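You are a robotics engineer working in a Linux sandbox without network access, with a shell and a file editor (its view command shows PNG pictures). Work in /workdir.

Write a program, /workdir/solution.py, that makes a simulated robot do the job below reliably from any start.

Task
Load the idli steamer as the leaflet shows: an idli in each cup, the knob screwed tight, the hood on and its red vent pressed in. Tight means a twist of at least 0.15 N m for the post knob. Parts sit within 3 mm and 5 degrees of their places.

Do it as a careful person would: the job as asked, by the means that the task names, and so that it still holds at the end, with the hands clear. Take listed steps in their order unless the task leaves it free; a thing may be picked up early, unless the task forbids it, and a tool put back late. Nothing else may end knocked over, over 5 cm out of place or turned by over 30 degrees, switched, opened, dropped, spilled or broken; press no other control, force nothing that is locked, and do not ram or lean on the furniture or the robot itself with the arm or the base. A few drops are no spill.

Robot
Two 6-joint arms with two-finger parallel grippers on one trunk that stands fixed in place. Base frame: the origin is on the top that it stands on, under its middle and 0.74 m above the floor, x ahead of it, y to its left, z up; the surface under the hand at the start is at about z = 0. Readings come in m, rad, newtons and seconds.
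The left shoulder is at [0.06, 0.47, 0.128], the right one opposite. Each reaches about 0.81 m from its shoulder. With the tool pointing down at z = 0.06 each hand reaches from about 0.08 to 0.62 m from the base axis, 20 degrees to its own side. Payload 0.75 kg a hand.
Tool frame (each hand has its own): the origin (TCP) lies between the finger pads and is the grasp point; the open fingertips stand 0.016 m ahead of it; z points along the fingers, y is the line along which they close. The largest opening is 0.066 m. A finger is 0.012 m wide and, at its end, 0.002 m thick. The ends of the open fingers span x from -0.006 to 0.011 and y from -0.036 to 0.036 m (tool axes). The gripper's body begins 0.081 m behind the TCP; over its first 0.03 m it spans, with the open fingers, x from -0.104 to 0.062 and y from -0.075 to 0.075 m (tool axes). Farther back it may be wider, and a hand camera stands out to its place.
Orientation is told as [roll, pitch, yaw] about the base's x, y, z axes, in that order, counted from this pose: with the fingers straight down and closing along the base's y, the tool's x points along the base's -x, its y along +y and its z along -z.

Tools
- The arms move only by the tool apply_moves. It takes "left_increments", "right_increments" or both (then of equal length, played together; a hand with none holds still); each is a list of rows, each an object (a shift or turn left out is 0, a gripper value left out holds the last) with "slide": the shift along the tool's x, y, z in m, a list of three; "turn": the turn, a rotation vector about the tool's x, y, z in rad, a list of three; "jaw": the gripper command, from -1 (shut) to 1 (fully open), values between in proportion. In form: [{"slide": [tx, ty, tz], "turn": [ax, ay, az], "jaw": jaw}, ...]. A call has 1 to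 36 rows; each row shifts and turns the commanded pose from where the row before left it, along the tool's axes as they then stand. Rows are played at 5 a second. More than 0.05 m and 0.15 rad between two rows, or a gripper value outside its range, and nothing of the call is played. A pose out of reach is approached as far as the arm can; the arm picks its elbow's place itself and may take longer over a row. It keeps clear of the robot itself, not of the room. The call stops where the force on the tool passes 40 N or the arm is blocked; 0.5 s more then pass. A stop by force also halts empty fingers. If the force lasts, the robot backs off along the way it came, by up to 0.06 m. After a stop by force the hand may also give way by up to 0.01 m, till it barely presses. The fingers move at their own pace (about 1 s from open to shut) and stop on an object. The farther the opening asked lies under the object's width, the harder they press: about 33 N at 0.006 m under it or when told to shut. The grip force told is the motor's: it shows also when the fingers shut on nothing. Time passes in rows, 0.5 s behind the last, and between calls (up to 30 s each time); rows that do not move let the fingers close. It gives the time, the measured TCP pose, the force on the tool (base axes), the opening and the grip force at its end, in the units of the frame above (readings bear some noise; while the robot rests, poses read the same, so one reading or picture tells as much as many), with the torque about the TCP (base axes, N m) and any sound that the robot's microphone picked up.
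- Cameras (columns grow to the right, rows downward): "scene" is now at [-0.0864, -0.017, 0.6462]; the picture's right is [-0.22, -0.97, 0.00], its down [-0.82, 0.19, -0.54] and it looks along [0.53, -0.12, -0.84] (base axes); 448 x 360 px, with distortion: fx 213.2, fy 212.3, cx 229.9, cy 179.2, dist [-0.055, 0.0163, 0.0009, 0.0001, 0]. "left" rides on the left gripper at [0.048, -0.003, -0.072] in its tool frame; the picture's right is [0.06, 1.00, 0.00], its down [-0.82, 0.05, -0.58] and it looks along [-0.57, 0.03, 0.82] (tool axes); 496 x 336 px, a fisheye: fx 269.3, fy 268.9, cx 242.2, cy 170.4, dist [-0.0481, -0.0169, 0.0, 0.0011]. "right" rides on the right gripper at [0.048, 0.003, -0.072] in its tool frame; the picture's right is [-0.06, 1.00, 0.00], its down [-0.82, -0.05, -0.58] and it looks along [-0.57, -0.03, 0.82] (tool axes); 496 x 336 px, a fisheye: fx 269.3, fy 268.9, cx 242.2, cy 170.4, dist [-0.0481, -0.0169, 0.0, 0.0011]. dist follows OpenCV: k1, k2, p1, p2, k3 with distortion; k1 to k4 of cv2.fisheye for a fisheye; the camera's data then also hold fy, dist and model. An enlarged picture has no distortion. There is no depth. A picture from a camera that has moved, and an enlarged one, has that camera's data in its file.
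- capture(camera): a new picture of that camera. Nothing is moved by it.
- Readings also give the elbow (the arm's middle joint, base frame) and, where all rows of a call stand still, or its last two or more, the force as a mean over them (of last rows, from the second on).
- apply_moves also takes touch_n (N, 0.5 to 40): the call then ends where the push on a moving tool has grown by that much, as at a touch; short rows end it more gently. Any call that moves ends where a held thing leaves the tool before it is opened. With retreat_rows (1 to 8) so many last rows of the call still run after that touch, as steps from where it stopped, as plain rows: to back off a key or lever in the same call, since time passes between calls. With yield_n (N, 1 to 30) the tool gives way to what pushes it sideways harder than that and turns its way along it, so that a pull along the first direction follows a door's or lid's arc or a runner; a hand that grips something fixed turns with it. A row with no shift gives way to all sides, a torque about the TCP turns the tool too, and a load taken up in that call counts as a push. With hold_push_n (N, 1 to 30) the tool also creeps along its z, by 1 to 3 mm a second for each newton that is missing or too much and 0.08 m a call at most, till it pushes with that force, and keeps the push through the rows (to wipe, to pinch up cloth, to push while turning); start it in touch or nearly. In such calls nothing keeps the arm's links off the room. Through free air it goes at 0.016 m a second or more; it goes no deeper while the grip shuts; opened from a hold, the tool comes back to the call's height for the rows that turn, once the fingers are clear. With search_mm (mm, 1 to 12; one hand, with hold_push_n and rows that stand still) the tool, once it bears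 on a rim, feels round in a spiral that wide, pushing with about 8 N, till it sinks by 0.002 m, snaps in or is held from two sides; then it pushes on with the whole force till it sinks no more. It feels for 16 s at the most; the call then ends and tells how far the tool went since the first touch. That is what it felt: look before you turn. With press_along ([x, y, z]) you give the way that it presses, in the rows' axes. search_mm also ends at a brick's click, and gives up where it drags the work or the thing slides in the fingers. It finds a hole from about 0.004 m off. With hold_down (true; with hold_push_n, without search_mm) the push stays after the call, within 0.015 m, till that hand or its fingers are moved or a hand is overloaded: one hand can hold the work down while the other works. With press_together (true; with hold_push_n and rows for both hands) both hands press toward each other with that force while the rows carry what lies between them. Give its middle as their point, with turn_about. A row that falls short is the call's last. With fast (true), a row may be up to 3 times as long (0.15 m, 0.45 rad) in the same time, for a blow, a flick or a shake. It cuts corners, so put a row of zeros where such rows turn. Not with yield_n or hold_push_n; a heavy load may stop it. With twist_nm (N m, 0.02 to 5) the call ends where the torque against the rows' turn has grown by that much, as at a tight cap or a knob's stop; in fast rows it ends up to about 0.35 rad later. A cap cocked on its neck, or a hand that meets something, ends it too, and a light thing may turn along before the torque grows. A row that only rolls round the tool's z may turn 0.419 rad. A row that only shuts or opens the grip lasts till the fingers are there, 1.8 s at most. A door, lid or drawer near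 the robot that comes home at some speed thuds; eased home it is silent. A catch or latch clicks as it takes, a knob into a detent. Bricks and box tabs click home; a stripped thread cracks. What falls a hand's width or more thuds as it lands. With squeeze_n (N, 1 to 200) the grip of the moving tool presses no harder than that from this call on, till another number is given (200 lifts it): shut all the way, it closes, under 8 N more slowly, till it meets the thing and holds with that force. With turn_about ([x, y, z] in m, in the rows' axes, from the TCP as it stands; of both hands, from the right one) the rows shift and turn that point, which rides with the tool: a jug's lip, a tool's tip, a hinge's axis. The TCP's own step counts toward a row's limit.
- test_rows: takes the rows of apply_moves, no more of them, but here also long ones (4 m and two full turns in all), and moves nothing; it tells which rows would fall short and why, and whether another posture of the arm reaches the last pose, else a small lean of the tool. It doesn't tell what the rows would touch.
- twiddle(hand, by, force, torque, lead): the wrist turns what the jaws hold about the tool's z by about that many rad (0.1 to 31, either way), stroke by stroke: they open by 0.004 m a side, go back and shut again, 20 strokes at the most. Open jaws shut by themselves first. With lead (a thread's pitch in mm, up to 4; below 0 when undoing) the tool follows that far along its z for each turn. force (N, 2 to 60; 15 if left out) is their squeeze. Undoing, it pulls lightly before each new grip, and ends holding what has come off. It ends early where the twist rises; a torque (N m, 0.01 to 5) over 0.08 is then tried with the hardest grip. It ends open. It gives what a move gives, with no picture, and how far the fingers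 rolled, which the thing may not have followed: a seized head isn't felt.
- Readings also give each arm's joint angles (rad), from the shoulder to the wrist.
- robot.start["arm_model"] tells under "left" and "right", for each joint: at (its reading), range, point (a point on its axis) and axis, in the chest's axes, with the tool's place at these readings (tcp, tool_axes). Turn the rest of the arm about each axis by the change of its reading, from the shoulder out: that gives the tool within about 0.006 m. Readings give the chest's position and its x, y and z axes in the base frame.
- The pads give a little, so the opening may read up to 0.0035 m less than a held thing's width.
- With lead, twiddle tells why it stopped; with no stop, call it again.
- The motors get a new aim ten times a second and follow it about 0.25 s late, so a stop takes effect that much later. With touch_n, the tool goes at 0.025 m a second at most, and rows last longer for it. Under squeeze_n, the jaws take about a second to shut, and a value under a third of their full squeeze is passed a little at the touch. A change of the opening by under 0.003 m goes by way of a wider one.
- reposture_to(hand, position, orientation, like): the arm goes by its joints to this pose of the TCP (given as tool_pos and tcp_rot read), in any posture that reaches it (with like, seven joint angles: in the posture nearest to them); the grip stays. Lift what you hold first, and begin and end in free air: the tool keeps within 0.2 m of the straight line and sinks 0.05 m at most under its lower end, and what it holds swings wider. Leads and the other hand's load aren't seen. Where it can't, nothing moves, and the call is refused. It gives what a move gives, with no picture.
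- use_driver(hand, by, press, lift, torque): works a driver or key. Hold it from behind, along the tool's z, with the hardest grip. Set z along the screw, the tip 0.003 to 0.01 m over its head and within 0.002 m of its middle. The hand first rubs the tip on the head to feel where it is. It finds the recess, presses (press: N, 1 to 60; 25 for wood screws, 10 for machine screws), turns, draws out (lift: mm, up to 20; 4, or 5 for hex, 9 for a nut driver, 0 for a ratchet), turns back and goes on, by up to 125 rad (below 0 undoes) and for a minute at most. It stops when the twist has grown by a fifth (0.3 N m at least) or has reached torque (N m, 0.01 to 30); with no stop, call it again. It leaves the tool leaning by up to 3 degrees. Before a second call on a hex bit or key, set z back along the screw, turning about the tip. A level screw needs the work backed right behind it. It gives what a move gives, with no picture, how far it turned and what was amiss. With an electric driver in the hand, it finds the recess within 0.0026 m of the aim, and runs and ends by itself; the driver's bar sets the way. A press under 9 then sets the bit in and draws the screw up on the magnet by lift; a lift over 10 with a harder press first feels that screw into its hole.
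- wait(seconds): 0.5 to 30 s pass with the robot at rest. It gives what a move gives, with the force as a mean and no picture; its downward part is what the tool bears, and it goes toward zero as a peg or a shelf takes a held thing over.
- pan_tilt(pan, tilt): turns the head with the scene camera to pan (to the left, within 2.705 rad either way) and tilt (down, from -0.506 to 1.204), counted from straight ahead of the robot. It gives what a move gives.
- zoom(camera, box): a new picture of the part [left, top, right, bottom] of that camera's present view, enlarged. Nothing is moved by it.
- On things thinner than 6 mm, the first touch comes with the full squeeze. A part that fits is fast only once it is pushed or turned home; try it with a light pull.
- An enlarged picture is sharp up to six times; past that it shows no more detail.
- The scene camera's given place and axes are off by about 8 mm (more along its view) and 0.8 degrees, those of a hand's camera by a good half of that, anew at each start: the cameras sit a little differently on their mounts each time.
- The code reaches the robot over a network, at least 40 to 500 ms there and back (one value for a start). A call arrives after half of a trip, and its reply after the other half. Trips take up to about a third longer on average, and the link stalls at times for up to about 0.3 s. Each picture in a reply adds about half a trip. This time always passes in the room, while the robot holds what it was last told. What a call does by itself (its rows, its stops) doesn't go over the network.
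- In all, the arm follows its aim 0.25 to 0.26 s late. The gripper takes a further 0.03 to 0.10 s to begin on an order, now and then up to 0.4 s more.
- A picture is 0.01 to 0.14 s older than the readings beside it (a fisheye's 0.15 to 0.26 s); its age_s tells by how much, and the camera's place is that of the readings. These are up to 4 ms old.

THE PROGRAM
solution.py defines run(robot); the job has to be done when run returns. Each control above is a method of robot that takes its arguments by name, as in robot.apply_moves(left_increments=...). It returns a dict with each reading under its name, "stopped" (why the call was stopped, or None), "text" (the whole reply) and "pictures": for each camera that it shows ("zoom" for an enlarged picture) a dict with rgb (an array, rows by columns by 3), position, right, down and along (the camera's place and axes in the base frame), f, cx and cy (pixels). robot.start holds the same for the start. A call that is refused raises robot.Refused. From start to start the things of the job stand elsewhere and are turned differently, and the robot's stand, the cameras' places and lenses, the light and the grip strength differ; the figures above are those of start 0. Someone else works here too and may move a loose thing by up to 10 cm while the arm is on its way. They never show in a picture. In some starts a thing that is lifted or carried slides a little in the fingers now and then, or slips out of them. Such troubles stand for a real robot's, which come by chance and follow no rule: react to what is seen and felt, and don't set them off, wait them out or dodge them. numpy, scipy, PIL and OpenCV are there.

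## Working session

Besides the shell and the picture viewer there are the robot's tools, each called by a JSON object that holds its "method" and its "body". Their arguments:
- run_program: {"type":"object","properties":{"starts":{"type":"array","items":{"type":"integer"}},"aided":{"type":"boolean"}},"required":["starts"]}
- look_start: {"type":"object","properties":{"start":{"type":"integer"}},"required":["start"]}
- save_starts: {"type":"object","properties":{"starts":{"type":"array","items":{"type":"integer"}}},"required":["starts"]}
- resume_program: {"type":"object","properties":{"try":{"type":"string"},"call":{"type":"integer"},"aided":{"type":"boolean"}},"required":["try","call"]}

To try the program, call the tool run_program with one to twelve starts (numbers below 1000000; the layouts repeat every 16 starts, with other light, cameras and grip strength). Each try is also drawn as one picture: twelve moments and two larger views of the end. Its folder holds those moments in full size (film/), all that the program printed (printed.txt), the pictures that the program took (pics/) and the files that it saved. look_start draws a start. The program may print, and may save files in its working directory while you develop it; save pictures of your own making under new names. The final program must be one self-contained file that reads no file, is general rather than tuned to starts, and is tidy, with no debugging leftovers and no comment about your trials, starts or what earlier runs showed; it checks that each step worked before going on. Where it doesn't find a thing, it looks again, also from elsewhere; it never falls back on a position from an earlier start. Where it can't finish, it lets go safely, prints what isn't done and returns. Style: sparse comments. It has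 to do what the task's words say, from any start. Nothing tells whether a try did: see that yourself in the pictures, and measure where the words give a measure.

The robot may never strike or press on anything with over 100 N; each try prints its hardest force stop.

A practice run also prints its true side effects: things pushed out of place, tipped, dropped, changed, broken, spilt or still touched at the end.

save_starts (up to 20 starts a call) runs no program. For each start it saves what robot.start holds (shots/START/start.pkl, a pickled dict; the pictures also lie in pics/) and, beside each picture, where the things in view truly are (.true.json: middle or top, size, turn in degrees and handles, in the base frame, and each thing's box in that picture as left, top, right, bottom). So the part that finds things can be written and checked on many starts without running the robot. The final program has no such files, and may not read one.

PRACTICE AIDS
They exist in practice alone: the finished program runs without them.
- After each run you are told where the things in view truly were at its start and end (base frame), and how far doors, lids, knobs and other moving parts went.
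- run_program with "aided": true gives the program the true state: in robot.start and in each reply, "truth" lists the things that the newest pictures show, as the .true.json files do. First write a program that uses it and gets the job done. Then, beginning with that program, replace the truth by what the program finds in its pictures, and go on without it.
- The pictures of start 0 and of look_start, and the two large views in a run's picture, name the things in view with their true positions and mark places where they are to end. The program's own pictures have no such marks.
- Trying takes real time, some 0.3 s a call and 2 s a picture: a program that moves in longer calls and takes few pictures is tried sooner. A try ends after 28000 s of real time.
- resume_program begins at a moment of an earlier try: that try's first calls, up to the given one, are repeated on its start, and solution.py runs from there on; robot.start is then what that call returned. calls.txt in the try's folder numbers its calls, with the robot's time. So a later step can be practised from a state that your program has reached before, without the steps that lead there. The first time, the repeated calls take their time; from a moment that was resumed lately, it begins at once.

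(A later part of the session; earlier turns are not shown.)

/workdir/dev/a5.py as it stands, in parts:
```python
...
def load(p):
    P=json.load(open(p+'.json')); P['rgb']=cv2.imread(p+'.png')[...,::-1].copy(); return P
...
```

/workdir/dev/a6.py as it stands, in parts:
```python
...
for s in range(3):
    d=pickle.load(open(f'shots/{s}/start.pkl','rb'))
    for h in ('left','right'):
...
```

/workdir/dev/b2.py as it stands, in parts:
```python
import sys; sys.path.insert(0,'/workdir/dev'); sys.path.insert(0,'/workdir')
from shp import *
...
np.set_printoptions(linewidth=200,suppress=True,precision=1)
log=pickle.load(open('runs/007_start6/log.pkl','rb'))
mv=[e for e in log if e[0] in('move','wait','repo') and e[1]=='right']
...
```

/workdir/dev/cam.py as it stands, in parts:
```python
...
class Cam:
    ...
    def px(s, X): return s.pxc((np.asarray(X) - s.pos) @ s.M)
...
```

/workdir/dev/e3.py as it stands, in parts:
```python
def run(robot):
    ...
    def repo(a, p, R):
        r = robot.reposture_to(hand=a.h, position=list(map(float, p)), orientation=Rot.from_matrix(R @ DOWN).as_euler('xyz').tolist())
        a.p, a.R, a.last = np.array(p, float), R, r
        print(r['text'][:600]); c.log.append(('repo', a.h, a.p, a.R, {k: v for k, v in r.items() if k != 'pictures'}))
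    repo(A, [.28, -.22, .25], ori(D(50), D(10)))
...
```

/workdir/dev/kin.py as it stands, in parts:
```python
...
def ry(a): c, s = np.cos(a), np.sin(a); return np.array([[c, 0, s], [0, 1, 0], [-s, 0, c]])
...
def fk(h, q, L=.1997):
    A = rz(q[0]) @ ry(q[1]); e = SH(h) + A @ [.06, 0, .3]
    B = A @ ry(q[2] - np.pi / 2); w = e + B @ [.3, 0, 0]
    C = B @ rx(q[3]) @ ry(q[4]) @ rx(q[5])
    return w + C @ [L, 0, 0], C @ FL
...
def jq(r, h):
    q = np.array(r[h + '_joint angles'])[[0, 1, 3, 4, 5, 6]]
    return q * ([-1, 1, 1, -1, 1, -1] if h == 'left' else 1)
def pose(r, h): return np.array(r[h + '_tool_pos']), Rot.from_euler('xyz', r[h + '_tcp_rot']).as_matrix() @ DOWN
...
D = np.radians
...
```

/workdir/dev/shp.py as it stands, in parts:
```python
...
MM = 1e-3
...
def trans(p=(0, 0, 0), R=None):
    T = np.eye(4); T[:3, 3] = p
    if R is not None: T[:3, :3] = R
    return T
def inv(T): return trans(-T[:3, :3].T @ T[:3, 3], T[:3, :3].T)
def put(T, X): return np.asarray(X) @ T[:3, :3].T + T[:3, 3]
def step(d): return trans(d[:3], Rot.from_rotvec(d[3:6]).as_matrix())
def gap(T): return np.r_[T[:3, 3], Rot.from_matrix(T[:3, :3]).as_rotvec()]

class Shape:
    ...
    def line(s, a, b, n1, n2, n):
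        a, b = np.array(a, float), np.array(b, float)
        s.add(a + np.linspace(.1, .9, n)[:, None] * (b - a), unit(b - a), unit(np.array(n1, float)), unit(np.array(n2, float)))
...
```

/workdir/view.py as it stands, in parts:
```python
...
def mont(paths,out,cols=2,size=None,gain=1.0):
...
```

View /workdir/tmp/v.png

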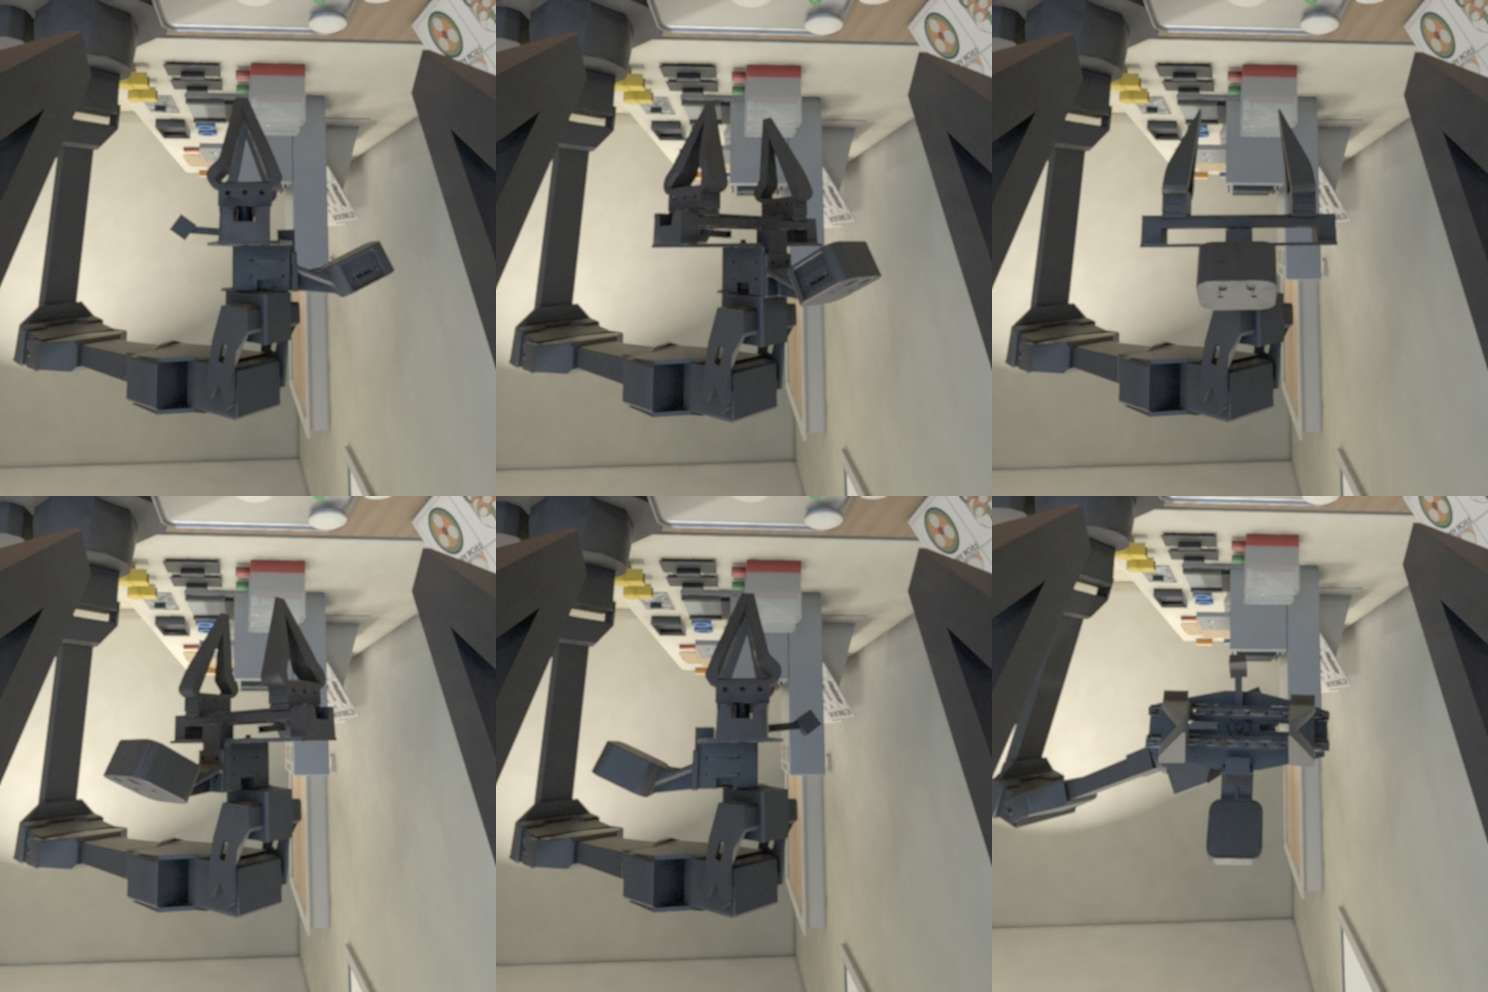

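```bash
cd /workdir && cat > dev/b3.py <<'EOF'
import sys; sys.path.insert(0,'/workdir/dev'); sys.path.insert(0,'/workdir')
from shp import *
from view import *
from scipy.optimize import least_squares
log=pickle.load(open('runs/007_start6/log.pkl','rb'))
E=[e for e in log if e[0]=='pic' and e[2]=='grip']
# clicked: fingertips (tool y sign), camera cube centre
pts={0:[((0,-34,16),(239,98)),((52,0,-78),(183,226))],
     1:[((0,-34,16),(711-496,103)),((0,34,16),(767-496,118))],
     2:[((0,-34,16),(1199-992,110)),((0,34,16),(1281-992,110))],
     3:[((0,-34,16),(224,616-496)),((0,34,16),(280,599-496))],
     4:[((0,34,16),(747-496,594-496)),((52,0,-78),(808-496,722-496))]}
def T(e,x,i):
    p,R=pose(e[4]['right'],'right'); return trans(p)@step(x[:6])@trans((0,0,0),R)@step(np.r_[0,0,0,0,0,x[6]])
def res(x):
    r=[]
    for i,L in pts.items():
        c=Cam(E[i][3])
        for X,u in L:
            X=np.array(X)*MM
            if X[0]>0: X=x[7:10]
            r+=list(c.px(put(T(E[i],x,i),X))-u)
    return np.r_[r,x[:3]/.02,x[3:7]/.05,(x[7:10]-[.052,0,-.078])/.005]
s=least_squares(res,np.r_[np.zeros(7),.052,0,-.078]); x=s.x; print(x.round(4),s.fun.round(1))
def box(x0,x1,y0,y1,z0,z1,c=None,a=0):
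    V=np.array([[a_,b_,c_] for a_ in (x0,x1) for b_ in (y0,y1) for c_ in (z0,z1)],float)
    return V if c is None else V@ry(D(a)).T+c
def taper(z0,z1,b0,b1): return np.array([[b[i],b[2+j],z] for i in (0,1) for j in (0,1) for z,b in ((z0,b0),(z1,b1))],float)
B=[taper(16,-40,(-5,5,33,35),(-24,20,38,58)),taper(16,-40,(-5,5,-35,-33),(-24,20,-58,-38)),box(-24,20,38,58,-66,-40),box(-24,20,-58,-38,-66,-40),
   box(-19,19,-75,75,-92,-65),box(-30,30,-35,35,-92,-88),box(-7,7,-7,7,-14,0,[48,0,-72],-35),box(-21,21,-21,21,-23,0,[-82.5,0,-104.6],25),box(-35,15,-20,20,-130,-92),box(-35,20,-28,28,-225,-130)]
ims=[]
for i,e in enumerate(E[:5]):
    c=Cam(e[3]); im=cv2.resize((255*(c.rgb[...,::-1]/255.)**.55).astype(np.uint8),None,fx=2,fy=2,interpolation=cv2.INTER_CUBIC)
    for V in B:
        u=(c.px(put(T(e,x,i),V*MM))*2+.5).round().astype(int)
        for a in range(8):
            for b in (1,2,4):
                if not a&b: cv2.line(im,tuple(map(int,u[a])),tuple(map(int,u[a|b])),(0,255,255),1)
    ims.append(im[160:880,180:820])
mont([ims[i] for i in (0,2,4)],'tmp/v.png',3,520)
EOF
python3 dev/b3.py
```

```text
[-0.0094  0.0144  0.0236 -0.0905 -0.024  -1.5081  1.51   -0.048  -0.0089
 -0.0776] [  3.2   0.    1.3  -0.5  -1.5   0.6   7.8   0.4   1.1   1.8   1.2  -0.1
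   1.   -0.9  -3.8  -1.8  -7.2  -0.   -1.8   0.6  -0.5   0.7   1.2  -1.8
  -0.5 -30.2  30.2 -20.   -1.8   0.1]
```

```bash
cd /workdir && sed -i 's/((0,-34,16),(/((0,QQ,16),(/g; s/((0,34,16),(/((0,-34,16),(/g; s/QQ/34/g' dev/b3.py && python3 dev/b3.py
```

```text
[-0.0104  0.0062  0.0217 -0.0467  0.0488  0.0119 -0.0138  0.0508 -0.0004
 -0.0797] [ 6.4  0.2 -0.1  0.   0.4  0.1  3.5  0.6  0.1  0.9 -0.8  0.5 -2.5 -1.7
 -2.7 -1.  -4.2  0.3 -0.  -0.1 -0.5  0.3  1.1 -0.9  1.   0.2 -0.3 -0.2
 -0.1 -0.3]
```

View /workdir/tmp/v.png

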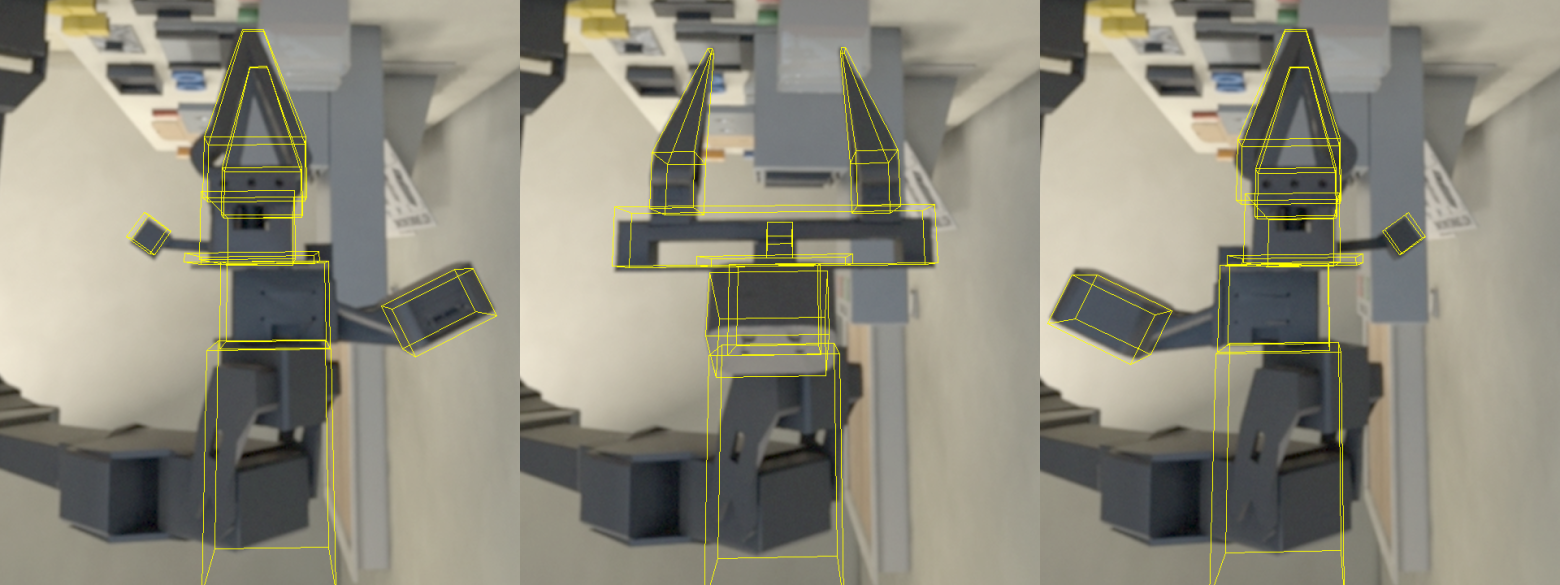

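```bash
cd /workdir && cat > dev/b4.py <<'EOF'
import sys; sys.path.insert(0,'/workdir/dev'); sys.path.insert(0,'/workdir')
from shp import *
from view import *
ims=[]
for s in range(16):
    st=pickle.load(open(f'shots/{s}/start.pkl','rb')); c=Cam(st['pictures']['scene'])
    x,y=np.meshgrid(np.arange(.85,-.2,-.003),np.arange(.5,-.7,-.003),indexing='ij')
    u=c.px(np.dstack([x,y,0*x])).astype(np.float32)
    im=cv2.remap(c.rgb,u[...,0],u[...,1],cv2.INTER_CUBIC)
    im=(255*(im[...,::-1]/255.)**.7).astype(np.uint8).copy()
    for xx in (0,.5,.6): cv2.line(im,(0,int((.85-xx)/.003)),(400,int((.85-xx)/.003)),(0,255,255))
    cv2.putText(im,str(s),(3,340),0,.6,(0,255,255))
    ims.append(im)
mont(ims,'tmp/v.png',4)
EOF
python3 dev/b4.py
```

```text
(no output)
```

View /workdir/tmp/v.png

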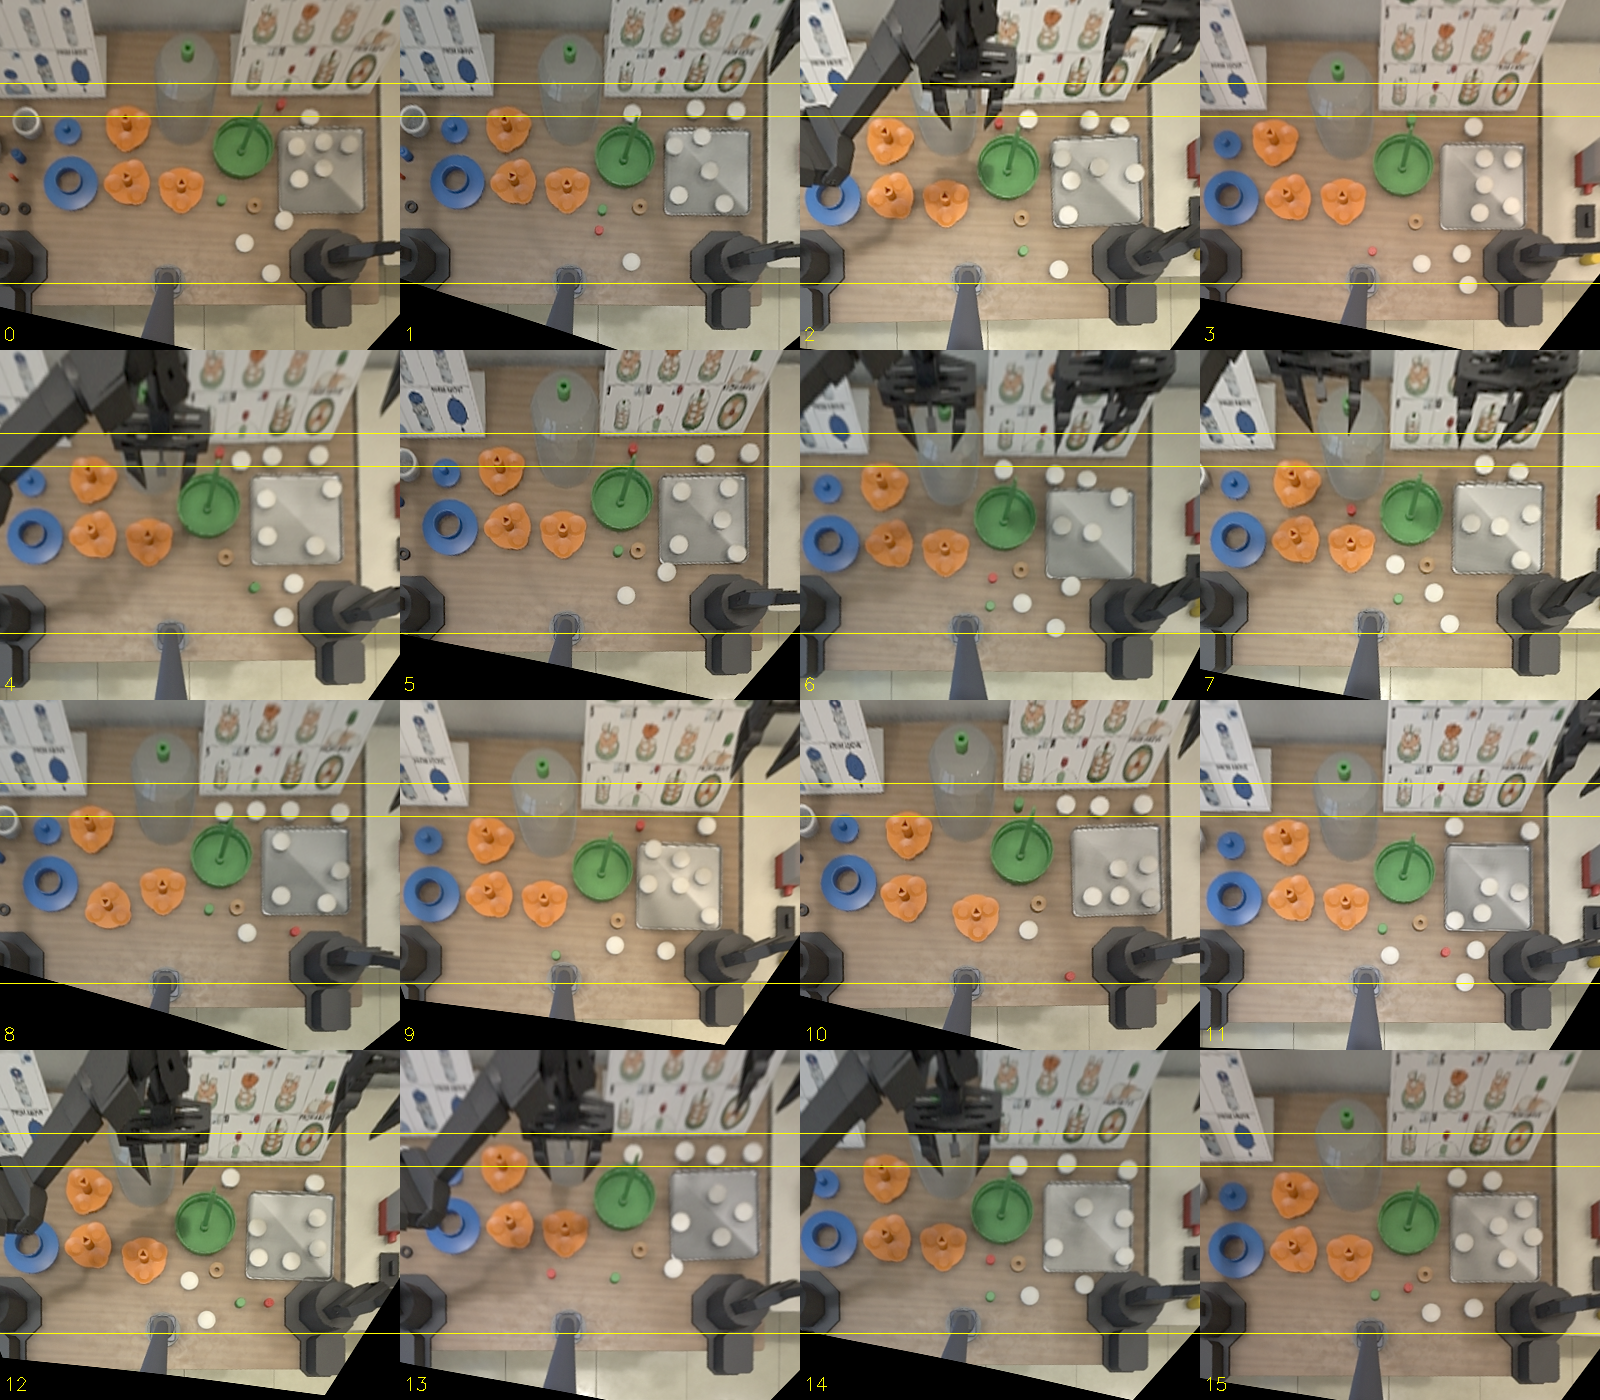

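```bash
cd /workdir && cat > dev/b5.py <<'EOF'
import sys; sys.path.insert(0,'/workdir/dev'); sys.path.insert(0,'/workdir')
from shp import *
from scipy.optimize import least_squares
np.set_printoptions(linewidth=200,suppress=True,precision=2)
for run in ('005_start0','005_start6'):
    log=pickle.load(open(f'runs/{run}/log.pkl','rb'))
    for h in ('right','left'):
        E=[e for e in log if e[0]=='pic' and e[1]==h and e[3].get('model')=='fisheye']
        G=[];G2=[]
        for e in E:
            c=Cam(e[3]); Tc=trans(c.pos,c.M)
            G.append(gap(inv(trans(*pose(e[4][h],h)))@Tc)); G2.append(gap(inv(trans(*fk(h,jq(e[4][h],h))))@Tc))
        print(run,h,len(E),np.mean(G,0)*1000,np.std(G,0)*1000,np.std(G2,0)*1000)
for s in range(0,16,3):
    st=pickle.load(open(f'shots/{s}/start.pkl','rb'))
    c=Cam(st['pictures']['right']); print(s,gap(inv(trans(*pose(st,'right')))@trans(c.pos,c.M))*1000, c.f, c.k, st['pictures']['scene']['rgb'].shape, c.rgb.shape)
print(st['arm_model']['right']); print([k for k in st]); print({k:v for k,v in st['pictures']['right'].items() if k!='rgb'})
log=pickle.load(open(f'runs/007_start6/log.pkl','rb'))
print([(e[3]['rgb'].shape,e[3]['f']) for e in log if e[0]=='pic' and e[2]=='grip'])
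EOF
python3 dev/b5.py; tail -5 runs/007_start6/calls.txt
```

```text
005_start0 right 44 [  47.11    2.92  -71.12 -468.21 -498.5  1575.97] [0.27 0.38 0.21 0.78 0.78 0.73] [0.3  0.26 0.41 1.07 0.89 0.98]
005_start0 left 16 [  47.38   -3.13  -71.52 -489.95 -462.32 1460.89] [0.33 0.3  0.15 0.66 0.8  0.67] [0.34 0.41 0.36 0.99 1.12 0.94]
005_start6 right 44 [  47.28    2.6   -71.21 -469.44 -497.37 1574.29] [0.27 0.37 0.16 0.8  0.8  0.79] [0.29 0.26 0.24 0.97 1.02 0.92]
005_start6 left 16 [  47.41   -2.98  -71.58 -489.76 -461.9  1459.13] [0.29 0.25 0.2  0.61 0.82 0.78] [0.42 0.48 0.24 1.06 1.18 0.99]
0 [  47.29    3.39  -71.14 -468.87 -499.24 1575.8 ] 269.3 [-0.05 -0.02  0.    0.  ] (360, 448, 3) (336, 496, 3)
3 [  48.06    2.56  -71.13 -469.25 -498.93 1573.64] 269.3 [-0.05 -0.02  0.    0.  ] (360, 448, 3) (336, 496, 3)
6 [  47.02    2.89  -71.11 -468.49 -496.87 1574.07] 269.3 [-0.05 -0.02  0.    0.  ] (360, 448, 3) (336, 496, 3)
9 [  47.83    2.29  -70.98 -467.02 -497.45 1573.27] 269.3 [-0.05 -0.02  0.    0.  ] (360, 448, 3) (336, 496, 3)
12 [  46.91    2.8   -71.06 -470.55 -498.86 1576.25] 269.3 [-0.05 -0.02  0.    0.  ] (360, 448, 3) (336, 496, 3)
15 [  47.21    2.24  -71.13 -467.5  -497.3  1574.04] 269.3 [-0.05 -0.02  0.    0.  ] (360, 448, 3) (336, 496, 3)
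{'at': [0.13614, -0.16144, 0.0, 1.47079, 0.00122, 1.84394, 0.13282], 'range': [[-3.05433, 3.05433], [-1.81514, 1.22173], [0.0, 0.0], [0.03491, 3.10669], [-3.05433, 3.05433], [-1.8326, 2.19911], [-3.05433, 3.05433]], 'point': [[0.06, -0.47, -0.048], [0.06, -0.47, 0.0], [0.06, -0.47, 0.0], [0.0704, -0.4686, 0.3057], [0.2618, -0.4424, 0.3574], [0.3576, -0.4293, 0.3833], [0.3563, -0.4293, 0.2785]], 'axis': [[0.0, 0.0, 1.0], [-0.1356, 0.9908, 0.0], [0.0, 0.0, 0.0], [-0.1356, 0.9908, 0.0], [0.9571, 0.131, 0.2586], [-0.136, 0.9907, 0.0012], [-0.0116, -0.0004, -0.9999]], 'slides': [False, False, False, False, False, False, False], 'tcp': [0.3553, -0.4293, 0.1835], 'tool_axes': [[-0.9999, -0.0028, 0.0108], [-0.0028, 1.0, -0.0004], [-0.0108, -0.0004, -0.9999]]}
['stopped', 'text', 'time_s', 'left_tool_pos', 'left_tcp_rot', 'left_ft_force', 'left_moment', 'left_width', 'left_grasp_force', 'left_joint angles', 'left_elbow', 'right_tool_pos', 'right_tcp_rot', 'right_ft_force', 'right_moment', 'right_width', 'right_grasp_force', 'right_joint angles', 'right_elbow', 'chest position', 'chest axes', 'head pan, tilt', 'pictures', 'arm_model']
{'position': array([ 0.31, -0.43,  0.38]), 'right': array([ 0.06,  1.  , -0.  ]), 'down': array([ 0.82, -0.05,  0.57]), 'along': array([ 0.56, -0.03, -0.82]), 'f': 269.3, 'cx': 242.2, 'cy': 170.4, 'fy': 268.9, 'dist': array([-0.05, -0.02,  0.  ,  0.  ]), 'model': 'fisheye', 'age_s': 0.229}
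[((496, 496, 3), 485.9), ((496, 496, 3), 486.9), ((496, 496, 3), 486.9), ((496, 496, 3), 486.9), ((496, 496, 3), 486.9), ((496, 496, 3), 472.6)]
95 131.3 s zoom
96 135.8 s apply_moves
97 140.2 s apply_moves
98 140.3 s capture
99 140.5 s zoom
```

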